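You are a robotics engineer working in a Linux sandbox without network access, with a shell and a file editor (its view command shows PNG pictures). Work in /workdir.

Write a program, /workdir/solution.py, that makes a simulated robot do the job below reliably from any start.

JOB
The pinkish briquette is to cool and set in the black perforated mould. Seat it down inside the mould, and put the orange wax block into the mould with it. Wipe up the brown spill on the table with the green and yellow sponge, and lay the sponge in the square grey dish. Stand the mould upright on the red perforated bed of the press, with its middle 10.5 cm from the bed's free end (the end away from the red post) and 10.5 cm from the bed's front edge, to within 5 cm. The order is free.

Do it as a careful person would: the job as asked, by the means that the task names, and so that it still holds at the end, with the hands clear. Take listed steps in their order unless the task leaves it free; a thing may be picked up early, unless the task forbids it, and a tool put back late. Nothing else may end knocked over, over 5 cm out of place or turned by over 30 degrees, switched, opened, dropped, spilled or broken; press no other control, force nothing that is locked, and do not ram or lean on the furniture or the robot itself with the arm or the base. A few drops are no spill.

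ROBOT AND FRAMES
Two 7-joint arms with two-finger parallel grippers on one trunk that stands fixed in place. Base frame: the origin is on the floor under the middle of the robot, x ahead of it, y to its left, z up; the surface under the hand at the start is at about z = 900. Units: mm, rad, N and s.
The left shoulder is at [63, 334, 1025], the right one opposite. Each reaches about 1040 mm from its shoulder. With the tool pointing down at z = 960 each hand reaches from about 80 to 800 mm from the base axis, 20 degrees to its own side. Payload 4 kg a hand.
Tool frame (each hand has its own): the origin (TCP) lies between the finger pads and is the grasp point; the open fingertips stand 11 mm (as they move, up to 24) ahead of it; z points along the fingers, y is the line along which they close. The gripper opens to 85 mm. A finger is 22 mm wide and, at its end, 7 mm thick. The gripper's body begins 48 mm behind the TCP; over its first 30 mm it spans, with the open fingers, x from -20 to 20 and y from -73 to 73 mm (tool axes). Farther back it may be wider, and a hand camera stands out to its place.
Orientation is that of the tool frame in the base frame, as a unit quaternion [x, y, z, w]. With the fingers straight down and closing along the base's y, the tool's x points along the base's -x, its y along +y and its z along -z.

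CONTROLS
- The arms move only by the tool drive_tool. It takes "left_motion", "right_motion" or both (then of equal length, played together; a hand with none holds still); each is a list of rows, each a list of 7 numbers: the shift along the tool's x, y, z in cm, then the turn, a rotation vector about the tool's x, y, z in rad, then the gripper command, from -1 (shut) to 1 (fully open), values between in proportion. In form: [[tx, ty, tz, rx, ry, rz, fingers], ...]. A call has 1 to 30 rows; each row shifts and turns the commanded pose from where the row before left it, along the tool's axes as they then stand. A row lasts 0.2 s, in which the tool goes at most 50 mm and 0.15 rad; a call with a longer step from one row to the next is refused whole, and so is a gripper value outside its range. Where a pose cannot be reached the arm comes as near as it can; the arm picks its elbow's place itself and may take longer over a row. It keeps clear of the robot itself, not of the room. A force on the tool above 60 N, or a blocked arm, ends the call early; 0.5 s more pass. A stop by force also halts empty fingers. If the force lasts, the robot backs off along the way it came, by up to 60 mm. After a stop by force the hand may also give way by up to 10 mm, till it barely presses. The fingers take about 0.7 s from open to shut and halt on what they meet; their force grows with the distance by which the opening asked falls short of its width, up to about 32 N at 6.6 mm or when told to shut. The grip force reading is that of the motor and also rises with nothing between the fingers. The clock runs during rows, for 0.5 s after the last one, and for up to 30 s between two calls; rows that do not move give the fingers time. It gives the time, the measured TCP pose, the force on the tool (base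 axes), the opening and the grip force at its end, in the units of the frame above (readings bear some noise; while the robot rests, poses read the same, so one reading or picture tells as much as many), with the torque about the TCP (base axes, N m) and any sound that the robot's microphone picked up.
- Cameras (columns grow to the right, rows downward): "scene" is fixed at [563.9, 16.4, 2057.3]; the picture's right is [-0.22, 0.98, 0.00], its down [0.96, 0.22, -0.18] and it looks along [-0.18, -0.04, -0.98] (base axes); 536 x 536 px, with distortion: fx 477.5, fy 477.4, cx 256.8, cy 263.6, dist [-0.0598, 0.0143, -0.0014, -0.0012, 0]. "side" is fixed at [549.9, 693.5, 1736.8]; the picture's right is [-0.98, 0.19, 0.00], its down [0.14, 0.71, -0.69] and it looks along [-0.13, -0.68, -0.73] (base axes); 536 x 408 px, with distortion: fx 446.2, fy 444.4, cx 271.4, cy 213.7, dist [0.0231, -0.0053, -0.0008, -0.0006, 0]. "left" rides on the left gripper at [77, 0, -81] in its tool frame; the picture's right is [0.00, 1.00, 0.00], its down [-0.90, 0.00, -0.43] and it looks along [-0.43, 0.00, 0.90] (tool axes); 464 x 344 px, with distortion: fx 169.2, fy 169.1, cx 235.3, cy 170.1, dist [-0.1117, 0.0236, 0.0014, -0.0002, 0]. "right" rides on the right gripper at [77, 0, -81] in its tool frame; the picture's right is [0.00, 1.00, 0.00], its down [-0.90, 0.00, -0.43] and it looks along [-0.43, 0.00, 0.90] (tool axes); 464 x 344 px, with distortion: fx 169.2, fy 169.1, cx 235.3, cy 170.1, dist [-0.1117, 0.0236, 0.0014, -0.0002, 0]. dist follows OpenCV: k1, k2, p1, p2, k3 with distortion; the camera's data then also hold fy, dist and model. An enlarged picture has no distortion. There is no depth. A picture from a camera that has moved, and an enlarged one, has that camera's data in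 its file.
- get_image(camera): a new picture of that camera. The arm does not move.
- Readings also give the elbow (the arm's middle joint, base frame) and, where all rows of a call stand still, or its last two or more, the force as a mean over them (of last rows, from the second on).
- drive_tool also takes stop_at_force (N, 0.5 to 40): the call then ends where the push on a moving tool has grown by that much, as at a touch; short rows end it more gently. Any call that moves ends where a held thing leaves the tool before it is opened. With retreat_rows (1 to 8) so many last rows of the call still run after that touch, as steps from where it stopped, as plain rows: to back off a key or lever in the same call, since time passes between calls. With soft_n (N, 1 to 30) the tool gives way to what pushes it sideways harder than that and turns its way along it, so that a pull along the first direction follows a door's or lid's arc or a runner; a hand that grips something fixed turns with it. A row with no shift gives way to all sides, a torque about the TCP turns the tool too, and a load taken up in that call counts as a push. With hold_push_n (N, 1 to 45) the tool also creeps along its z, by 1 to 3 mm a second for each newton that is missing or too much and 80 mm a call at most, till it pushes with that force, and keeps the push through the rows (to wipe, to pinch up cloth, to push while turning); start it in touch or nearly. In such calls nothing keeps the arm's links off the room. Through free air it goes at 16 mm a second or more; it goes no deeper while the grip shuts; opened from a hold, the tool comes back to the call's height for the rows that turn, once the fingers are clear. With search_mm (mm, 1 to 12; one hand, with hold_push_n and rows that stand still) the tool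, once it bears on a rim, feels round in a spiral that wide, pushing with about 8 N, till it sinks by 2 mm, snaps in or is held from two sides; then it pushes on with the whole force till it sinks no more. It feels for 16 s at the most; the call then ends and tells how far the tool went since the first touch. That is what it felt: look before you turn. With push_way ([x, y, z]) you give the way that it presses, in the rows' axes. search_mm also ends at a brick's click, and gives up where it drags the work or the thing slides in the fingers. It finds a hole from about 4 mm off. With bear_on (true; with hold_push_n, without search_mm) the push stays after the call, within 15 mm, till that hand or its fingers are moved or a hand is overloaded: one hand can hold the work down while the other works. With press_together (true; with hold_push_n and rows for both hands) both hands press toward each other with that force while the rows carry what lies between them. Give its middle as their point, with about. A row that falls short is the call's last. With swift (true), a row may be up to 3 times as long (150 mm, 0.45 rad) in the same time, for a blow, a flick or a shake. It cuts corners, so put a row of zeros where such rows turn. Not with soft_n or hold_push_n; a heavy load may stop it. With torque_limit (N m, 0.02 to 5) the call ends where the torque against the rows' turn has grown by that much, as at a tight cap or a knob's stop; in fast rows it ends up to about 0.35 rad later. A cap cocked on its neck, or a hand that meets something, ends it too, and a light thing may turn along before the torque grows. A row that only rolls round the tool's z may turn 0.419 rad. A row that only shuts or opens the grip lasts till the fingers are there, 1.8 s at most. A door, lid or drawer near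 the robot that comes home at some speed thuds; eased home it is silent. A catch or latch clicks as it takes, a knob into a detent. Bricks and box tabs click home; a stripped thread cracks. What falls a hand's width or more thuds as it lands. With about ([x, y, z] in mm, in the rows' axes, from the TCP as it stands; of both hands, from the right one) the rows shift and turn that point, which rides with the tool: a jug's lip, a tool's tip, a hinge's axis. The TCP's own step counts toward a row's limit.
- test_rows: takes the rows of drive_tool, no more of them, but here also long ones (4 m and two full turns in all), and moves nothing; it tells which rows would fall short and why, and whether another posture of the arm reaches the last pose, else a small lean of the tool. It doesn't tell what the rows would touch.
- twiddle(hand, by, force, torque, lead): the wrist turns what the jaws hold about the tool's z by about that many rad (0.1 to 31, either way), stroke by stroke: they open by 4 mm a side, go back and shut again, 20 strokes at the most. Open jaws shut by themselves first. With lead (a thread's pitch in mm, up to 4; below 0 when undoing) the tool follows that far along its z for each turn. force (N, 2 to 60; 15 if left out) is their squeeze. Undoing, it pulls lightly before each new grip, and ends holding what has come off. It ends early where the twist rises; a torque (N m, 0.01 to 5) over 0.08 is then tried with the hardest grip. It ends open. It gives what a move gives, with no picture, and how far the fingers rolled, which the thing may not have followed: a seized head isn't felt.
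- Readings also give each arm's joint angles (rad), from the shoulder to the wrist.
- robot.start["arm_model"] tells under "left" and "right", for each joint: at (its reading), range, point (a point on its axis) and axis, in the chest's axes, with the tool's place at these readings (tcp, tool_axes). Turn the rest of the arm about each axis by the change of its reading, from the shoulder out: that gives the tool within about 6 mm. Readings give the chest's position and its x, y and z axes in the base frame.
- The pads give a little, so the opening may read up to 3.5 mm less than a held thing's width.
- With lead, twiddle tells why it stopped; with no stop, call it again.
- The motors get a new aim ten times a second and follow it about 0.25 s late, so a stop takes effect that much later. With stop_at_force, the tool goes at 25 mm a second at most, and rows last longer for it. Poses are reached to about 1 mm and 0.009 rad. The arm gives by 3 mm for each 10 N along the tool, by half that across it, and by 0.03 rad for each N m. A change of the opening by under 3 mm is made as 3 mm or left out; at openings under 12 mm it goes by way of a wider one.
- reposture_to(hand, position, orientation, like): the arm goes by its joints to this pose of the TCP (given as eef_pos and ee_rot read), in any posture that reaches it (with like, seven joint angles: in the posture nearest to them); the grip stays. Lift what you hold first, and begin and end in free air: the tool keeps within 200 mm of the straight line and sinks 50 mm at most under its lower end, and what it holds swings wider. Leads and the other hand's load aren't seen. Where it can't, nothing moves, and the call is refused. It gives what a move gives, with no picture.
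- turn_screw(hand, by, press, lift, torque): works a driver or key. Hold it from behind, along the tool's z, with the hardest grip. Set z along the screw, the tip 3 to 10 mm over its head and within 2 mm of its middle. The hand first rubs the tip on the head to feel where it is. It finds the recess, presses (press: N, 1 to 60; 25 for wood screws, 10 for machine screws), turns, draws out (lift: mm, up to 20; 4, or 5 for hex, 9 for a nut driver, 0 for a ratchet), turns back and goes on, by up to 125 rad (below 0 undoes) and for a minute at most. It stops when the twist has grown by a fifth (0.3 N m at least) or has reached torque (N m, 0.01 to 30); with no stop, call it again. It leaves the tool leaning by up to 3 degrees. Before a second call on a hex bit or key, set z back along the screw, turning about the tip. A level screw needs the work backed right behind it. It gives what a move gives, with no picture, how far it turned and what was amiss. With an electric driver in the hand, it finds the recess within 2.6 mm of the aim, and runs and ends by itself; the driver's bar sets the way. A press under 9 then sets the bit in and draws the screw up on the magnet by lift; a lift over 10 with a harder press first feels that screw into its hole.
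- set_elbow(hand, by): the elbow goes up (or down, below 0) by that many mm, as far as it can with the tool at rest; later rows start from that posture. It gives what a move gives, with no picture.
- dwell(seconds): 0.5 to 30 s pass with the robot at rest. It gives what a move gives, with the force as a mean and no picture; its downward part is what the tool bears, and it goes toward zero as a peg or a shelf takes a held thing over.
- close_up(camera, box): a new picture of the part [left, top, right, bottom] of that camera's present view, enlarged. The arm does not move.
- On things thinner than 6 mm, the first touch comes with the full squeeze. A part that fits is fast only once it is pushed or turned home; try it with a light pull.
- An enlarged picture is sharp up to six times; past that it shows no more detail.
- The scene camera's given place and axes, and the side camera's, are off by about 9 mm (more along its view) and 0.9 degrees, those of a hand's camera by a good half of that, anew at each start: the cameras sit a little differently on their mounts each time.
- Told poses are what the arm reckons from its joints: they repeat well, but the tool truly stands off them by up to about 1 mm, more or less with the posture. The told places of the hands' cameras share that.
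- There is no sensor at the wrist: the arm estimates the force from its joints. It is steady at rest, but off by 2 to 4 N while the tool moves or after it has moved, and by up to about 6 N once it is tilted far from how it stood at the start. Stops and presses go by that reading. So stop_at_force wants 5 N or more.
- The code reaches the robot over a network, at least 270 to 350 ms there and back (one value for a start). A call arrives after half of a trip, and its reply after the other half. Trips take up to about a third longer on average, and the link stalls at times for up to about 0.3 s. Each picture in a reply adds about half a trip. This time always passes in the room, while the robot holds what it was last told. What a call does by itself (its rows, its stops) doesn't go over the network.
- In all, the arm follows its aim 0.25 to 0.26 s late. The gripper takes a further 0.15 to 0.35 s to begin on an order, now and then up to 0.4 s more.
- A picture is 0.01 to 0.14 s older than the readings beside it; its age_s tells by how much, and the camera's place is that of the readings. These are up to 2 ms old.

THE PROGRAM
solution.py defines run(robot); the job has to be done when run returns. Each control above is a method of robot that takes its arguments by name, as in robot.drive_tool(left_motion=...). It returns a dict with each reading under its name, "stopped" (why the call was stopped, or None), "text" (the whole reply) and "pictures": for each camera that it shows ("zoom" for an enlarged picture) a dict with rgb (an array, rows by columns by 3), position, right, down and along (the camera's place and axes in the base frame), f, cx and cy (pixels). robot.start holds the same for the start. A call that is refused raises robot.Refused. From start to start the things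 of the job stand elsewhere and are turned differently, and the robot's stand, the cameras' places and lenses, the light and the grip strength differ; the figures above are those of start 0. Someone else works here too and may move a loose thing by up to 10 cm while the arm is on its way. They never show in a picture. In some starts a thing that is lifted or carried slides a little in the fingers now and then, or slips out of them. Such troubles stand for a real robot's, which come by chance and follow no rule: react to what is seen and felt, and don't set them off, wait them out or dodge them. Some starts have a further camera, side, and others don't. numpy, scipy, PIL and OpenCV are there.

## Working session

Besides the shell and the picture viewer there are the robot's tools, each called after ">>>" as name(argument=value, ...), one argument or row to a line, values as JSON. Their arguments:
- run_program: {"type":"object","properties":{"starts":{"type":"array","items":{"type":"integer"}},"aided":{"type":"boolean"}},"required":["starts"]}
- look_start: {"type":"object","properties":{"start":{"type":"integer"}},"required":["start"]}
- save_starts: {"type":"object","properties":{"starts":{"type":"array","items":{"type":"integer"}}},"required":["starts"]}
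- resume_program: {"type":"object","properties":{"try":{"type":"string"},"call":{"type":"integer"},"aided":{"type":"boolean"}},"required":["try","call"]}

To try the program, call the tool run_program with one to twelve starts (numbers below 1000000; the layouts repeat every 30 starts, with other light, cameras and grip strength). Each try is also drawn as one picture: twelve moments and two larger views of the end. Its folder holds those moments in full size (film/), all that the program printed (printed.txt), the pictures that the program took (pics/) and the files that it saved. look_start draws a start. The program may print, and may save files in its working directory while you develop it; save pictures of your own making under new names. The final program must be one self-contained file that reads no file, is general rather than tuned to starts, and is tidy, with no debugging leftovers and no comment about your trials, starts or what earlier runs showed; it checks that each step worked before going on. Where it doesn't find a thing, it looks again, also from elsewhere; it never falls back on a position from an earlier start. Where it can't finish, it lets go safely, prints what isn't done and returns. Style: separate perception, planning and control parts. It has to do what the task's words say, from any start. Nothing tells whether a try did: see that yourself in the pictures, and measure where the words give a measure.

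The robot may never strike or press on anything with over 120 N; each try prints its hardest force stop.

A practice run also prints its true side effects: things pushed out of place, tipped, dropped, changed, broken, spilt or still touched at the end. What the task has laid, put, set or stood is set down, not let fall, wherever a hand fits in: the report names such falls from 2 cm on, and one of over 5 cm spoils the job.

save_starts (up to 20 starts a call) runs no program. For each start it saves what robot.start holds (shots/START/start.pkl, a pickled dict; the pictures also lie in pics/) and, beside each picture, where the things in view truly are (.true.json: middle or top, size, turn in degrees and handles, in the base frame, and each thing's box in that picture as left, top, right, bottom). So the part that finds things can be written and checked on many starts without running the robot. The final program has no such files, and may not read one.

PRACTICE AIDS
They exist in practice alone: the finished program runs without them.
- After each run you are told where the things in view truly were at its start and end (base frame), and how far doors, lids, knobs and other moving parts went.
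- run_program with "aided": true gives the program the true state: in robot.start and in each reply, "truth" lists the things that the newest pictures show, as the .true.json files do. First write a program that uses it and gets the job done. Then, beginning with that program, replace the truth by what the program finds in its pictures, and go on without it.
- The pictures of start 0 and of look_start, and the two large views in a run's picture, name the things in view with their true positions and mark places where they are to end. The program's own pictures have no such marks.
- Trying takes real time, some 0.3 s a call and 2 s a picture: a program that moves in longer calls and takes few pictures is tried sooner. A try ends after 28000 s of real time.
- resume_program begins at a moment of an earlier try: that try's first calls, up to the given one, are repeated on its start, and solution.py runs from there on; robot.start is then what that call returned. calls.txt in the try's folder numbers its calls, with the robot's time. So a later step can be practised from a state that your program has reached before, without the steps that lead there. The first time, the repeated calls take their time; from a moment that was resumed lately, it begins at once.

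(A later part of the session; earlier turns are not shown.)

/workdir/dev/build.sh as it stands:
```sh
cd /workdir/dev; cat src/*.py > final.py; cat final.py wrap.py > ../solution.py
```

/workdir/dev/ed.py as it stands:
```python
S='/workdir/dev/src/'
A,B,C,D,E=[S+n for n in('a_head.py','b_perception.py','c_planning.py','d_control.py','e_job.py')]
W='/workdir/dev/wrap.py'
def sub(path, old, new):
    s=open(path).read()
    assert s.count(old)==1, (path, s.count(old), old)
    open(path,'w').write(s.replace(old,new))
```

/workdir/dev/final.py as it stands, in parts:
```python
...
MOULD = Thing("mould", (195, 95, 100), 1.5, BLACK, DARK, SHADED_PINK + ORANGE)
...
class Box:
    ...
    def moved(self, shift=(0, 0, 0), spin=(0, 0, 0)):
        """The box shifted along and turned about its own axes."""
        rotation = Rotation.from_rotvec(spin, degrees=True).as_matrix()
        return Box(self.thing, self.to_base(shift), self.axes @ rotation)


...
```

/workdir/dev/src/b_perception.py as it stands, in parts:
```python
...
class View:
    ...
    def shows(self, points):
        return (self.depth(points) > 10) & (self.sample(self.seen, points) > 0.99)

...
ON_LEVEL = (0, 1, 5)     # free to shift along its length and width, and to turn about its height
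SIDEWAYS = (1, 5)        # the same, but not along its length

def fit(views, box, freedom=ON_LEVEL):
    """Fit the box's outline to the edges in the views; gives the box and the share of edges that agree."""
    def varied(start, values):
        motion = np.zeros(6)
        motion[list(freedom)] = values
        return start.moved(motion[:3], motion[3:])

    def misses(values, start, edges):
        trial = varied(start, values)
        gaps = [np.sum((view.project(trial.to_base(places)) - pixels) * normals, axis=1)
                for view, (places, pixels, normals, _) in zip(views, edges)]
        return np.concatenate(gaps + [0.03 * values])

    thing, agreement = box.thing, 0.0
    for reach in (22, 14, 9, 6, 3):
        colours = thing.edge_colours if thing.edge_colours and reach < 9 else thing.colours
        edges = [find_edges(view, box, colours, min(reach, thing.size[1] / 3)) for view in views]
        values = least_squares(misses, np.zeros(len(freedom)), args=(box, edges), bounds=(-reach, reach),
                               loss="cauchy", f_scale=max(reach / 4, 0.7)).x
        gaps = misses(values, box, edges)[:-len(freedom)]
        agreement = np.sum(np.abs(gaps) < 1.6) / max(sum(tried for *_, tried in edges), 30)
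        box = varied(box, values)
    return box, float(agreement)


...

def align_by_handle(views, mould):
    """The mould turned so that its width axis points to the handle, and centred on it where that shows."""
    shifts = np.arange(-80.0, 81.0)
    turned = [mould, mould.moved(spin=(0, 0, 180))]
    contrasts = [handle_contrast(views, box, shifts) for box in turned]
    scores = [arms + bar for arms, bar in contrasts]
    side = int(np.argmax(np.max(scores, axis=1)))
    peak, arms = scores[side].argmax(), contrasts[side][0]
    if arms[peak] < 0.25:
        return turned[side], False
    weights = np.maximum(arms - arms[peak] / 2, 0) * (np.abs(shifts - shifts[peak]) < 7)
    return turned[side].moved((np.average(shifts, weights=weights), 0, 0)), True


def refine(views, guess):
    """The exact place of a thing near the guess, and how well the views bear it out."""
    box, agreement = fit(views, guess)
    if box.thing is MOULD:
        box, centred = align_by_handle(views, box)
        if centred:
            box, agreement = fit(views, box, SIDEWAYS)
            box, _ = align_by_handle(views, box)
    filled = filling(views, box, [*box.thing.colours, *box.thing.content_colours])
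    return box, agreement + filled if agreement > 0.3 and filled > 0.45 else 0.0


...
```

View /workdir/dev/m.png

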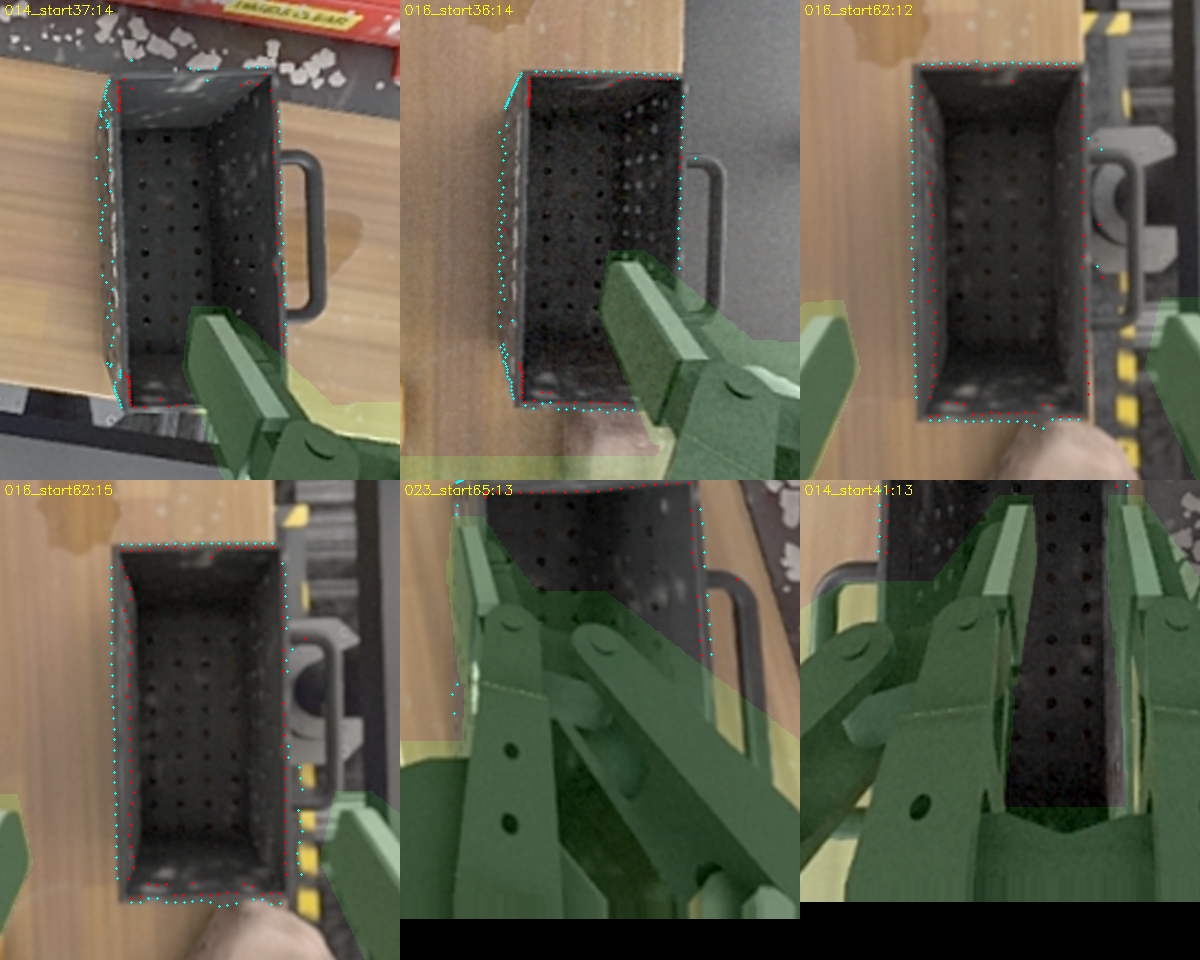

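```bash
cd /workdir/dev; cp -r src src_bak1; python3 - <<'E'
from ed import *
sub(B,'''def fit(views, box, freedom=ON_LEVEL):
    """Fit the box's outline to the edges in the views; gives the box and the share of edges that agree."""
''','''def fit(views, box, rough_colours, freedom=ON_LEVEL):
    """Fit the box's outline to the edges in the views; gives the box and the share of edges that agree."""
''')
sub(B,'''        colours = thing.edge_colours if thing.edge_colours and reach < 9 else thing.colours
''','''        colours = thing.edge_colours if thing.edge_colours and reach < 9 else rough_colours
''')
sub(B,'''def align_by_handle(views, mould):
    """The mould turned so that its width axis points to the handle, and centred on it where that shows."""
    shifts = np.arange(-80.0, 81.0)
''','''def align_by_handle(views, mould, reach):
    """The mould turned so that its width axis points to the handle, and centred on it where that shows."""
    shifts = np.arange(-reach, reach + 1.0)
''')
sub(B,'''        return turned[side], False
''','''        return turned[side]
''')
sub(B,'''    return turned[side].moved((np.average(shifts, weights=weights), 0, 0)), True
''','''    return turned[side].moved((np.average(shifts, weights=weights), 0, 0))


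def fit_mould(views, guess):
    """Its walls look black or grey by the light, and its ends may be lost in the dark: try each reading."""
    fits = [fit(views, guess, colours) for colours in (MOULD.colours, MOULD.edge_colours)]
    box, _ = max(fits, key=lambda item: item[1])
    fits.append(fit(views, align_by_handle(views, box, 80), MOULD.edge_colours, SIDEWAYS))
    box, agreement = max(fits, key=lambda item: item[1])
    return align_by_handle(views, box, 14), agreement
''')
sub(B,'''    box, agreement = fit(views, guess)
    if box.thing is MOULD:
        box, centred = align_by_handle(views, box)
        if centred:
            box, agreement = fit(views, box, SIDEWAYS)
            box, _ = align_by_handle(views, box)
''','''    box, agreement = fit_mould(views, guess) if guess.thing is MOULD else fit(views, guess, guess.thing.colours)
''')
E
sh build.sh; time OMP_NUM_THREADS=1 python3 mb.py
```

```text
exam table 78 missed 0 score p2 1.56 p95 [3.5 1.4 0.  0.7]
exam bed 182 missed 0 score p2 1.47 p95 [3.7 1.5 0.  0.6]
lies table 68 missed 0 score p2 1.55 p95 [4.1 1.7 0.  0.6]
lies bed 15 missed 0 score p2 1.16 p95 [31.6  1.3  0.   0.7]
013_start30 26 lies 2 True 1.35 [21.5 -0.3  0.   0.5]
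013_start31 26 lies 2 True 1.43 [21.  -0.9  0.  -0.1]
013_start32 31 lies 2 True 1.45 [-21.1   0.7   0.    0.2]
013_start33 12 exam 0 False 1.65 [-21.   -0.9   0.    0.3]
013_start35 18 lies 1 True 1.22 [-55.1  -0.1   0.   -0.3]
014_start31 13 lies 0 False 1.47 [24.7 -1.4  0.   0.2]
014_start33 12 exam 0 False 1.65 [-21.5  -1.    0.    0.3]
014_start39 14 exam 0 True 1.58 [43.8  0.5  0.  -0.2]
014_start39 19 exam 1 True 1.49 [-18.4   1.1   0.    0.5]
016_start62 18 lies 0 False 1.69 [  1.7  -0.7   0.  179.7]
016_start63 12 exam 0 False 1.60 [-20.   -0.    0.    0.3]
023_start74 14 exam 0 True 1.62 [-49.9  -0.    0.   -0.3]
023_start74 35 exam 2 True 1.46 [ 18.6  -0.6   0.  179.9]
024_start104 19 exam 1 True 1.58 [-5.4 -0.4  0.   0.1]
024_start106 14 exam 0 True 1.54 [43.8  0.3  0.   0.1]
024_start106 29 exam 2 True 1.54 [47.4  0.3  0.   0.1]
024_start106 31 lies 2 True 1.58 [-20.9  -0.2   0.    0.2]
024_start106 34 lies 2 True 1.60 [-20.9   0.7   0.    0.2]
024_start99 13 lies 0 False 1.71 [-12.4  -0.9   0.    0.4]
real	1m8.528s
user	2m14.702s
sys	0m0.332s
```

```bash
cd /workdir/dev; python3 - <<'E'
from ed import *
sub(B,'''def align_by_handle(views, mould, reach):
    """The mould turned so that its width axis points to the handle, and centred on it where that shows."""
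    shifts = np.arange(-reach, reach + 1.0)
''','''def align_by_handle(views, mould):
    """The mould turned so that its width axis points to the handle, and centred on it where that shows."""
    shifts = np.arange(-80.0, 81.0)
''')
sub(B,'''    scores = [arms + bar for arms, bar in contrasts]
''','''    scores = [arms + bar - 0.25 * (np.abs(shifts) > 10) for arms, bar in contrasts]
''')
sub(B,'''    """Its walls look black or grey by the light, and its ends may be lost in the dark: try each reading."""
    fits = [fit(views, guess, colours) for colours in (MOULD.colours, MOULD.edge_colours)]
    box, _ = max(fits, key=lambda item: item[1])
    fits.append(fit(views, align_by_handle(views, box, 80), MOULD.edge_colours, SIDEWAYS))
    box, agreement = max(fits, key=lambda item: item[1])
    return align_by_handle(views, box, 14), agreement
''','''    """Its walls look black or grey by the light, and its ends get lost in shadow, so its handle has a say."""
    def best_fit(box, freedom):
        fits = [fit(views, box, colours, freedom) for colours in (MOULD.colours, MOULD.edge_colours)]
        box, agreement = max(fits, key=lambda item: item[1])
        return align_by_handle(views, box), agreement

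    return best_fit(best_fit(guess, ON_LEVEL)[0], SIDEWAYS)
''')
E
sh build.sh; time OMP_NUM_THREADS=1 python3 mb.py
```

```text
exam table 78 missed 0 score p2 1.51 p95 [2.9 1.4 0.  0.7]
exam bed 182 missed 0 score p2 1.39 p95 [2.1 1.5 0.  0.5]
lies table 68 missed 0 score p2 1.49 p95 [4.  1.7 0.  0.7]
lies bed 15 missed 0 score p2 1.16 p95 [19.   1.3  0.   0.7]
013_start35 18 lies 1 True 1.22 [-55.1  -0.    0.   -0.3]
016_start62 18 lies 0 False 1.72 [  1.7  -0.7   0.  179.7]
real	1m30.724s
user	2m57.804s
sys	0m0.312s
```

```bash
cd /workdir; sh dev/build.sh; wc dev/final.py solution.py; ls runs | tail -20
```

```text
  1351   6736  60823 dev/final.py
  1440   7118  65905 solution.py
  2791  13854 126728 total
023_start71
023_start72
023_start73
023_start74
023_start75
023_start76
024_start100
024_start101
024_start102
024_start103
024_start104
024_start105
024_start106
024_start95
024_start96
024_start97
024_start98
024_start99
025_start36
026_start36
```

```bash
cd /workdir; cat dev/src/a_head.py; cat dev/src/b_perception.py
```

```text
"""Stand the mould on the press, fill it with the briquette and the wax, and wipe up the spill.

Lengths are in mm and angles in degrees, in the base frame unless a name says otherwise.
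The parts are: shared geometry, perception, planning, control, and the job itself.
"""
import itertools
from collections import Counter
from contextlib import suppress
from dataclasses import dataclass, replace

import cv2
import numpy as np
from scipy.optimize import least_squares
from scipy.spatial import Delaunay, cKDTree
from scipy.spatial.transform import Rotation

# ======================================================================================
# Geometry and the things of the job
# ======================================================================================

TABLE = 900.0
UP = np.array([0.0, 0.0, 1.0])

# Colours are ranges of (log red/green, log blue/green, log green), less those of the table's wood.
WOOD = [((-0.09, 0.14), (-0.25, 0.13), (-0.9, 0.7))]
BLACK = [((-0.6, 0.25), (0.0, 0.8), (-9.0, -1.05))]
DARK = [((-0.6, -0.05), (0.16, 0.8), (-9.0, -0.45)), ((-0.6, 0.25), (0.0, 0.8), (-9.0, -1.4))]
GREY = [((-0.36, -0.17), (0.24, 0.46), (-1.0, 0.6))]
PINK = [((-0.16, -0.03), (0.13, 0.285), (-1.0, 0.6))]
SHADED_PINK = [((-0.16, 0.02), (0.1, 0.3), (-1.3, 0.6))]
ORANGE = [((-0.06, 0.22), (-1.0, -0.28), (-0.8, 0.8))]
GREEN = [((-1.05, -0.45), (-0.35, 0.15), (-1.3, 0.2))]
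YELLOW = [((-0.5, -0.08), (-2.5, -0.2), (-1.2, 0.9))]
RED = [((0.35, 2.0), (0.0, 0.6), (-1.9, 0.3))]
BLUE = [((-1.2, -0.42), (0.3, 0.7), (-0.6, 0.9))]
BROWN = [((0.04, 0.17), (-0.33, -0.1), (-0.6, -0.08))]


@dataclass(frozen=True, eq=False)
class Thing:
    """A box-like thing: length, width and height, the radius of its edges, and its colours."""
    name: str
    size: tuple
    rounding: float
    colours: list
    edge_colours: list = None
    content_colours: tuple = ()


MOULD = Thing("mould", (195, 95, 100), 1.5, BLACK, DARK, SHADED_PINK + ORANGE)
BRIQUETTE = Thing("briquette", (178, 80, 57), 8, PINK)
WAX = Thing("wax block", (50, 35, 22), 3, ORANGE)
SPONGE = Thing("sponge", (91, 63, 33), 3, GREEN + YELLOW)
DISH = Thing("dish", (136, 136, 25), 4, GREY, None, GREEN + YELLOW)
BED = Thing("press bed", (483, 213, 45), 0, RED)

MOULD_WALL, DISH_FLOOR = 4.0, 5.0
HANDLE_CORNER = np.array([50.0, 80.0, 30.0])    # from the mould's middle; its width axis points to the handle
HANDLE_REACH = 40.0
GOAL_MARGIN = 105.0
FINGER_HALF_WIDTH = 11.0


def direction(angle):
    return np.array([np.cos(np.radians(angle)), np.sin(np.radians(angle)), 0.0])


def bearing(vector):
    return float(np.degrees(np.arctan2(vector[1], vector[0])))


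def turn(axis, angle):
    return Rotation.from_euler(axis, angle, degrees=True).as_matrix()


def nearest_turn(angle, wanted, period=180.0):
    """The angle, give or take whole periods, that lies nearest to the wanted one."""
    return angle + period * round((wanted - angle) / period)


def at_height(point, z):
    return np.array([point[0], point[1], z], float)


def flat_distance(a, b):
    return float(np.hypot(a[0] - b[0], a[1] - b[1]))


@dataclass(frozen=True, eq=False)
class Box:
    """Where a thing is: its middle, and its length, width and height axes as columns."""
    thing: Thing
    centre: np.ndarray
    axes: np.ndarray

    @classmethod
    def standing(cls, thing, point, yaw, support):
        return cls(thing, at_height(point, support + thing.size[2] / 2), turn("z", yaw))

    @property
    def half(self):
        return np.array(self.thing.size) / 2

    @property
    def yaw(self):
        return bearing(self.axes[:, 0])

    @property
    def top(self):
        return float(self.centre[2] + np.abs(self.axes[2]) @ self.half)

    @property
    def bottom(self):
        return float(self.centre[2] - np.abs(self.axes[2]) @ self.half)

    @property
    def corners(self):
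        return self.to_base(np.array(list(itertools.product((-1, 1), repeat=3))) * self.half)

    def to_base(self, local):
        return self.centre + np.asarray(local, float) @ self.axes.T

    def to_local(self, points):
        return (np.asarray(points, float) - self.centre) @ self.axes

    def covers(self, points, margin=0.0):
        """Whether the points lie over the thing's outline, widened by the margin."""
        return np.all(np.abs(self.to_local(points)[..., :2]) <= self.half[:2] + margin, axis=-1)

    def distance(self, points):
        return np.linalg.norm(np.maximum(np.abs(self.to_local(points)) - self.half, 0), axis=-1)

    def matches(self, other, along, across, angle):
        """Whether the other box lies in this one's place, to within these margins."""
        period = 90 if self.half[0] == self.half[1] else 180
        offset = np.abs(self.to_local(other.centre))
        twist = abs(nearest_turn(other.yaw, self.yaw, period) - self.yaw)
        return offset[0] <= along and offset[1] <= across and twist <= angle

    def moved(self, shift=(0, 0, 0), spin=(0, 0, 0)):
        """The box shifted along and turned about its own axes."""
        rotation = Rotation.from_rotvec(spin, degrees=True).as_matrix()
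        return Box(self.thing, self.to_base(shift), self.axes @ rotation)


def fingertip_lead(opening):
    """How far the fingertips stand ahead of the TCP."""
    return float(np.interp(opening, [0, 25, 50, 70, 80, 85], [24, 23.5, 20.5, 16, 13, 11]))


class Setback(Exception):
    """A step did not go as planned."""


class OutOfReach(Setback):
    """The arm could not get to a pose."""


# ======================================================================================
# Perception
# ======================================================================================

class Grid:
    """A level raster over the table; rows run along x, columns along y."""

    def __init__(self, low, high, step):
        self.low, self.step = np.array(low[:2], float), step
        spans = [np.arange(low[i], high[i], step) for i in (0, 1)]
        self.xy = np.stack(np.meshgrid(*spans, indexing="ij"), axis=-1)

    @classmethod
    def around(cls, point, radius, step):
        return cls(np.array(point[:2]) - radius, np.array(point[:2]) + radius, step)

    @classmethod
    def workspace(cls, step):
        return cls((100, -850), (1050, 850), step)

    def points(self, z):
        return np.dstack([self.xy, np.full(self.xy.shape[:2], z)])


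def log_colour(rgb):
    red, green, blue = np.moveaxis(np.log(rgb.astype(np.float32) + 6), -1, 0)
    return np.dstack([red - green, blue - green, green])


def gripper_parts(opening):
    """Corner points of convex parts that enclose the gripper, in the tool's axes."""
    tip, gap = fingertip_lead(opening), opening / 2

    def section(half_x, y_from, y_to, z):
        return [(x, y, z) for x in (-half_x, half_x) for y in (y_from, y_to)]

    finger = section(12, gap - 1, gap + 9, tip + 1) + section(13, gap - 1, gap + 17, tip - 40)
    links = section(19, gap, gap + 29, tip - 41) + section(20, 10, 73, -74)
    palm = section(20, -42, 42, -51) + section(38, -45, 45, -76)
    parts = [np.array(part, float) for part in (finger, links, palm)]
    return parts + [part * [1, -1, 1] for part in parts[:2]]


class View:
    """A picture without lens distortion, with its camera's place and what of it shows the room."""

    def __init__(self, picture, tool=None, mount=np.zeros(6), wood=None):
        self.tool = tool
        self.origin = np.array(picture["position"], float)
        self.axes = np.array([picture[axis] for axis in ("right", "down", "along")], float).T
        if tool is not None:
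            self.origin = self.origin + tool.axes @ mount[:3]
            correction = Rotation.from_rotvec(mount[3:], degrees=True).as_matrix()
            self.axes = tool.axes @ correction @ tool.axes.T @ self.axes
        self._undistort(picture)
        if tool is not None:
            self._hide_gripper()
        self.tone = log_colour(cv2.GaussianBlur(self.rgb, (0, 0), 0.6))
        self.wood = self._wood_colour() if wood is None else wood
        self.tone -= self.wood
        self._masks = {}

    def _undistort(self, picture):
        rgb = np.ascontiguousarray(picture["rgb"], dtype=np.uint8)
        pad = 30
        self.focal = float(picture["f"])
        self.middle = np.array([picture["cx"] + pad, picture["cy"] + pad])
        lens = np.array([[self.focal, 0, picture["cx"]],
                         [0, picture.get("fy", self.focal), picture["cy"]], [0, 0, 1]])
        ideal = np.array([[self.focal, 0, self.middle[0]], [0, self.focal, self.middle[1]], [0, 0, 1]])
        height, width = rgb.shape[:2]
        u, v = cv2.initUndistortRectifyMap(lens, np.array(picture.get("dist", np.zeros(5)), float), None,
                                           ideal, (width + 2 * pad, height + 2 * pad), cv2.CV_32FC1)
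        self.rgb = cv2.remap(rgb, u, v, cv2.INTER_CUBIC, borderMode=cv2.BORDER_REPLICATE)
        self.seen = ((u > 1) & (u < width - 2) & (v > 1) & (v < height - 2)).astype(np.float32)

    def _hide_gripper(self):
        for part in gripper_parts(self.tool.opening):
            self.hide(self.tool.position + part @ self.tool.axes.T)

    def hide(self, corners):
        """Leave out what lies behind the convex body with these corners."""
        pixels = np.round(self.project(corners)).astype(np.int32)
        cv2.fillConvexPoly(self.seen, cv2.convexHull(pixels), 0.0)

    def _wood_colour(self):
        points = Grid.workspace(8).points(TABLE)
        tones = self.sample(self.tone, points)[self.shows(points)]
        warm = (tones[:, 0] > 0.08) & (tones[:, 0] < 0.5) & (tones[:, 1] < -0.15)
        return np.median(tones[warm], axis=0) if warm.any() else np.float32([0.25, -0.33, 4.8])

    def depth(self, points):
        return (points - self.origin) @ self.axes[:, 2]

    def project(self, points):
        local = (points - self.origin) @ self.axes
        return self.middle + self.focal * local[..., :2] / np.maximum(local[..., 2:], 5.0)

    @staticmethod
    def pick(image, pixels):
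        table = np.float32(pixels).reshape(len(pixels), -1, 2)
        values = cv2.remap(image, table[..., 0], table[..., 1], cv2.INTER_LINEAR)
        return values.reshape(pixels.shape[:-1] + image.shape[2:])

    def sample(self, image, points):
        return self.pick(image, self.project(points))

    def shows(self, points):
        return (self.depth(points) > 10) & (self.sample(self.seen, points) > 0.99)

    def mask(self, colours):
        key = tuple(colours)
        if key not in self._masks:
            hits = [cv2.inRange(self.tone, *map(tuple, np.transpose(ranges))) for ranges in colours]
            self._masks[key] = np.float32(np.any(hits, axis=0))
        return self._masks[key]


def colour_share(views, colours, points):
    """For each point, the share of the views that show it in these colours, and how many show it."""
    shown = [view.shows(points) for view in views]
    hits = sum(view.sample(view.mask(colours), points) * seen for view, seen in zip(views, shown))
    count = np.sum(shown, axis=0)
    return np.float32(hits / np.maximum(count, 1)), count


def table_features(view, grid):
    """Upright SIFT features of the view laid flat on the table: their places and descriptors."""
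    points = grid.points(TABLE + 10)
    flat = view.sample(cv2.cvtColor(view.rgb, cv2.COLOR_RGB2GRAY), points)
    usable = cv2.erode(np.uint8(view.shows(points)), np.ones((11, 11), np.uint8))
    sift = cv2.SIFT_create(contrastThreshold=0.01)
    keys = list({key.pt: key for key in sift.detect(flat, usable)}.values())
    for key in keys:
        key.angle = 0
    keys, descriptors = sift.compute(flat, keys)
    places = [at_height(grid.low + grid.step * np.array(key.pt[::-1]), TABLE + 10) for key in keys]
    return np.array(places), descriptors


def matching_places(first, second):
    """The places of the features that two flattened views have in common."""
    (places_a, looks_a), (places_b, looks_b) = first, second
    if min(len(places_a), len(places_b)) < 2:
        return np.zeros((0, 3)), np.zeros((0, 3))
    unlike = np.sqrt(np.abs((looks_a ** 2).sum(1)[:, None] + (looks_b ** 2).sum(1) - 2 * looks_a @ looks_b.T))
    unlike[np.linalg.norm(places_a[:, None] - places_b, axis=-1) > 70] = 1e4
    best, (lowest, runner_up) = unlike.argmin(1), np.sort(unlike, axis=1)[:, :2].T
    good = (lowest < 0.75 * runner_up) & (lowest < 250) & (unlike.argmin(0)[best] == np.arange(len(best)))
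    return places_a[good], places_b[best[good]]


def calibrate_mount(views):
    """The shift and turn of a hand camera on its mount that make its lines of sight meet."""
    grid = Grid.workspace(1.5)
    features = [table_features(view, grid) for view in views]
    pairs = [(views[i], views[j], *matching_places(features[i], features[j]))
             for i, j in itertools.combinations(range(len(views)), 2)]

    def sight(view, places, mount):
        tool = view.tool.axes
        correction = tool @ Rotation.from_rotvec(mount[3:], degrees=True).as_matrix() @ tool.T
        return view.origin + tool @ mount[:3], (places - view.origin) @ correction.T

    def misses(mount, noise):
        gaps = [noise * mount / [6, 6, 6, 0.6, 0.6, 0.6]]
        for view_a, view_b, places_a, places_b in pairs:
            (origin_a, rays_a), (origin_b, rays_b) = sight(view_a, places_a, mount), sight(view_b, places_b, mount)
            across = np.cross(rays_a, rays_b)
            gaps.append(across @ (origin_b - origin_a) / np.linalg.norm(across, axis=1))
        return np.concatenate(gaps)

    mount = np.zeros(6)
    for noise in (4.0, 1.5, 0.7):
        mount = least_squares(misses, mount, args=(noise,), loss="cauchy", f_scale=noise).x
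    return mount


def outline_kernel(thing, yaw, step):
    """Masks of a thing's top and of a band round it."""
    band, gap = 16.0, 4.0
    reach = int((np.hypot(*thing.size[:2]) / 2 + band + gap) / step) + 1
    offsets = np.stack(np.meshgrid(*[np.arange(-reach, reach + 1) * step] * 2, indexing="ij"), axis=-1)
    beyond = np.max(np.abs(offsets @ turn("z", yaw)[:2, :2]) - np.array(thing.size[:2]) / 2, axis=-1)
    return np.float32(beyond < -gap / 2), np.float32((beyond > gap) & (beyond < gap + band))


def search(views, thing, support, grid, allowed):
    """Rough places where the thing's colour fills its outline and stops there, the best first."""
    points = grid.points(support + 0.8 * thing.size[2])
    share, count = colour_share(views, thing.colours, points)
    seen = np.float32(count > 0)
    best_score, best_yaw = np.full(seen.shape, -1.0), np.zeros(seen.shape)
    for yaw in np.arange(0, 90 if thing.size[0] == thing.size[1] else 180, 7.5):
        inside, band = (cv2.filter2D(share * seen + doubt * (1 - seen), -1, kernel / kernel.sum())
                        for kernel, doubt in zip(outline_kernel(thing, yaw, grid.step), (0.4, 0.3)))
        score = inside - 0.7 * band
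        best_yaw = np.where(score > best_score, yaw, best_yaw)
        best_score = np.maximum(score, best_score)
    best_score[~allowed(points)] = -1.0
    places = []
    while len(places) < 3 and best_score.max() > 0.3:
        cell = np.unravel_index(best_score.argmax(), best_score.shape)
        places.append(Box.standing(thing, points[cell], best_yaw[cell], support))
        best_score[np.linalg.norm(points - points[cell], axis=-1) < thing.size[1] / 2] = -1.0
    return places


def silhouette(view, box):
    """Points on the box's outline as seen in the view: local places, pixels and outward normals."""
    half = box.half - box.thing.rounding
    eye = box.to_local(view.origin)
    places, along = [], []
    for axis in range(3):
        i, j = (axis + 1) % 3, (axis + 2) % 3
        for sign_i, sign_j in itertools.product((-1, 1), repeat=2):
            if (sign_i * eye[i] > half[i]) != (sign_j * eye[j] > half[j]):
                edge = np.zeros((int(np.clip(half[axis] / 2.5, 4, 30)), 3))
                edge[:, axis] = np.linspace(-0.88, 0.88, len(edge)) * half[axis]
                edge[:, i], edge[:, j] = sign_i * half[i], sign_j * half[j]
                places.append(edge)
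                along.append(np.tile(box.axes[:, axis], (len(edge), 1)))
    if not places:
        return np.zeros((0, 3)), np.zeros((0, 2)), np.zeros((0, 2))
    places, along = np.vstack(places), np.vstack(along)
    points = box.to_base(places)
    across = np.cross(points - view.origin, along)
    across *= np.sign(np.sum(across * (points - box.centre), axis=1))[:, None]
    normals = across @ view.axes[:, :2]
    normals /= np.linalg.norm(normals, axis=1, keepdims=True) + 1e-9
    across /= np.linalg.norm(across, axis=1, keepdims=True) + 1e-9
    points = points + box.thing.rounding * across
    keep = view.shows(points)
    return box.to_local(points)[keep], view.project(points)[keep], normals[keep]


def find_edges(view, box, colours, reach):
    """Where the thing's colour ends, within reach (mm) of its outline, and how many spots were tried."""
    places, pixels, normals = silhouette(view, box)
    if not len(places):
        return places, pixels, normals, 0
    span = max(reach * view.focal / np.median(view.depth(box.to_base(places))), 1.5)
    flank = 6
    steps = np.arange(-round(2 * span) - flank, round(2 * span) + flank + 1) / 2
    lines = pixels[:, None] + steps[None, :, None] * normals[:, None]
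    inside = view.pick(view.mask(colours), lines)
    known = view.pick(view.mask([*colours, *box.thing.content_colours]), lines)
    seen = view.pick(view.seen, lines) > 0.99
    change = np.linalg.norm(np.gradient(view.pick(view.rgb, lines).astype(np.float32), axis=1), axis=-1)
    middle = np.cumsum(seen * (inside + known - 1), axis=1)[:, flank:-flank].argmax(axis=1) + flank
    rows = np.arange(len(places))[:, None]
    window = middle[:, None] + np.arange(-flank, flank + 1)
    before, after = inside[rows, window[:, :flank]].mean(1), inside[rows, window[:, flank + 1:]].mean(1)
    found = (before - after > 0.5) & seen[rows, window].all(1)
    weights = change[rows, window[:, 2:-2]] ** 3 + 1e-6
    offsets = np.sum(weights * steps[window[:, 2:-2]], axis=1) / weights.sum(1)
    edges = pixels + offsets[:, None] * normals
    return places[found], edges[found], normals[found], len(places)


ON_LEVEL = (0, 1, 5)     # free to shift along its length and width, and to turn about its height
SIDEWAYS = (1, 5)        # the same, but not along its length


def fit(views, box, rough_colours, freedom=ON_LEVEL):
    """Fit the box's outline to the edges in the views; gives the box and the share of edges that agree."""
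    def varied(start, values):
        motion = np.zeros(6)
        motion[list(freedom)] = values
        return start.moved(motion[:3], motion[3:])

    def misses(values, start, edges):
        trial = varied(start, values)
        gaps = [np.sum((view.project(trial.to_base(places)) - pixels) * normals, axis=1)
                for view, (places, pixels, normals, _) in zip(views, edges)]
        return np.concatenate(gaps + [0.03 * values])

    thing, agreement = box.thing, 0.0
    for reach in (22, 14, 9, 6, 3):
        colours = thing.edge_colours if thing.edge_colours and reach < 9 else rough_colours
        edges = [find_edges(view, box, colours, min(reach, thing.size[1] / 3)) for view in views]
        values = least_squares(misses, np.zeros(len(freedom)), args=(box, edges), bounds=(-reach, reach),
                               loss="cauchy", f_scale=max(reach / 4, 0.7)).x
        gaps = misses(values, box, edges)[:-len(freedom)]
        agreement = np.sum(np.abs(gaps) < 1.6) / max(sum(tried for *_, tried in edges), 30)
        box = varied(box, values)
    return box, float(agreement)


def filling(views, box, colours):
    """The share of the thing's top that has these colours, where the views show enough of it."""
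    spread = np.linspace(-0.9, 0.9, 13)
    points = box.to_base(np.array([(x, y, 1.0) for x in spread for y in spread]) * box.half)
    share, count = colour_share(views, colours, points)
    return float(share[count > 0].mean()) if np.mean(count > 0) > 0.1 else 0.0


def handle_contrast(views, mould, shifts):
    """How much darker than their surroundings the handle's arms and bar are, for shifts along the mould."""
    x, y, z = HANDLE_CORNER
    arms = [(end, out, z) for end in (-x, x) for out in np.linspace(y - 22, y - 10, 5)], (10, 0, 0)
    bar = [(along, y, z) for along in np.linspace(12 - x, x - 12, 10)], (0, 10, 0)
    contrasts = []
    for places, across in (arms, bar):
        local = np.array(places) + np.outer(shifts, (1, 0, 0))[:, None]
        lines = mould.to_base(local[:, :, None] + np.outer((-1, 0, 1), across))
        total, count = 0.0, 0
        for view in views:
            red = view.sample(view.tone[..., 0] + view.tone[..., 2], lines)
            shown = view.shows(lines).all(axis=-1)
            total = total + np.sum(shown * np.clip(red[..., ::2].min(axis=-1) - red[..., 1], -0.3, 1.5), axis=1)
            count = count + shown.sum(axis=1)
        contrasts.append(total / np.maximum(count, 5))
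    return contrasts


def align_by_handle(views, mould):
    """The mould turned so that its width axis points to the handle, and centred on it where that shows."""
    shifts = np.arange(-80.0, 81.0)
    turned = [mould, mould.moved(spin=(0, 0, 180))]
    contrasts = [handle_contrast(views, box, shifts) for box in turned]
    scores = [arms + bar - 0.25 * (np.abs(shifts) > 10) for arms, bar in contrasts]
    side = int(np.argmax(np.max(scores, axis=1)))
    peak, arms = scores[side].argmax(), contrasts[side][0]
    if arms[peak] < 0.25:
        return turned[side]
    weights = np.maximum(arms - arms[peak] / 2, 0) * (np.abs(shifts - shifts[peak]) < 7)
    return turned[side].moved((np.average(shifts, weights=weights), 0, 0))


def fit_mould(views, guess):
    """Its walls look black or grey by the light, and its ends get lost in shadow, so its handle has a say."""
    def best_fit(box, freedom):
        fits = [fit(views, box, colours, freedom) for colours in (MOULD.colours, MOULD.edge_colours)]
        box, agreement = max(fits, key=lambda item: item[1])
        return align_by_handle(views, box), agreement

    return best_fit(best_fit(guess, ON_LEVEL)[0], SIDEWAYS)


def refine(views, guess):
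    """The exact place of a thing near the guess, and how well the views bear it out."""
    box, agreement = fit_mould(views, guess) if guess.thing is MOULD else fit(views, guess, guess.thing.colours)
    filled = filling(views, box, [*box.thing.colours, *box.thing.content_colours])
    return box, agreement + filled if agreement > 0.3 and filled > 0.45 else 0.0


def locate(views, guesses):
    """The guess that the views bear out best, made exact, or None."""
    box, score = max((refine(views, guess) for guess in guesses), key=lambda item: item[1], default=(None, 0))
    return box if score > 1.0 else None


def seated_briquette(mould):
    return Box.standing(BRIQUETTE, mould.centre, mould.yaw, mould.bottom + MOULD_WALL)


def shows_briquette_in(views, mould):
    return filling(views, seated_briquette(mould), SHADED_PINK + ORANGE) > 0.4


def shows_mould_at(views, mould):
    """A rough test that does with a small part of the mould."""
    return filling(views, mould, DARK + SHADED_PINK) > 0.8


def locate_within(views, thing, container, level):
    """The thing where it lies at this level inside the container, or None."""
    box = locate(views, search(views, thing, level, Grid.around(container.centre, 150, 2), container.covers))
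    return box if box and container.covers(box.corners).all() else None


def table_outline(views):
    """A test that tells which points lie over the table."""
    grid = Grid.workspace(8)
    share, _ = colour_share(views, WOOD, grid.points(TABLE))
    wood = cv2.morphologyEx(np.uint8(share > 0.5), cv2.MORPH_OPEN, np.ones((3, 3), np.uint8))
    _, labels, stats, _ = cv2.connectedComponentsWithStats(wood)
    large = 1 + np.flatnonzero(stats[1:, cv2.CC_STAT_AREA] > 0.25 * stats[1:, cv2.CC_STAT_AREA].max())
    hull = Delaunay(grid.xy[np.isin(labels, large)])
    return lambda points: hull.find_simplex(points[..., :2]) >= 0


def find_bed(views, on_table):
    """The press's bed, with its length axis pointing from the post to the free end, or None."""
    bed = locate(views, search(views, BED, TABLE, Grid.workspace(4), on_table))
    if bed is None:
        return None
    columns = [[(inset - bed.half[0], y, z) for z in range(80, 200, 12)]
               for inset in range(0, 50, 8) for y in (-15, 0, 15)]
    return max((bed, bed.moved(spin=(0, 0, 180))),
               key=lambda box: colour_share(views, RED, box.to_base(columns))[0].mean(axis=1).max())


def find_spill(views, grid, allowed):
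    """The points of the table that the largest brown patch covers, or None."""
    points = grid.points(TABLE)
    share, _ = colour_share(views, BROWN, points)
    patches = np.uint8((cv2.GaussianBlur(share, (0, 0), 3 / grid.step) > 0.3) & allowed(points))
    count, labels, stats, _ = cv2.connectedComponentsWithStats(patches)
    if count < 2 or stats[1:, cv2.CC_STAT_AREA].max() * grid.step ** 2 < 1000:
        return None
    return points[labels == 1 + stats[1:, cv2.CC_STAT_AREA].argmax()]


def spill_left(views, spill):
    """The share of the spill's points that are still brown, or out of sight."""
    share, count = colour_share(views, BROWN, spill)
    return float(np.mean((share > 0.5) | (count == 0)))


def find_tub(views):
    """Points in the air that look like the blue tub or its yellow gloves from all sides."""
    layers = [Grid.workspace(12).points(z) for z in np.arange(TABLE + 50, TABLE + 270, 15)]
    shares = [colour_share(views, BLUE + YELLOW, points) for points in layers]
    return np.vstack([points[(share > 0.6) & (count >= 2)] for points, (share, count) in zip(layers, shares)])


class Eyes:
    """Takes pictures and makes views of them."""

    def __init__(self, robot):
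        self.robot = robot
        self.calibration = {}

    def picture(self, camera):
        return self.robot.get_image(camera=camera)["pictures"][camera]

    def calibrate(self, side, shots):
        """Calibrate a hand camera by its pictures, each with the tool's pose; gives their views."""
        rough = [View(picture, tool) for picture, tool in shots]
        self.calibration[side] = calibrate_mount(rough), np.median([view.wood for view in rough], axis=0)
        return [View(picture, tool, *self.calibration[side]) for picture, tool in shots]

    def hand_view(self, side, tool, held=None):
        view = View(self.picture(side), tool, *self.calibration[side])
        if held is not None:
            view.hide(held.centre + 1.1 * (held.corners - held.centre))
        return view

    def fixed_views(self):
        cameras = ["scene", "side"] if "side" in self.robot.start["pictures"] else ["scene"]
        return [View(self.picture(camera)) for camera in cameras]
```

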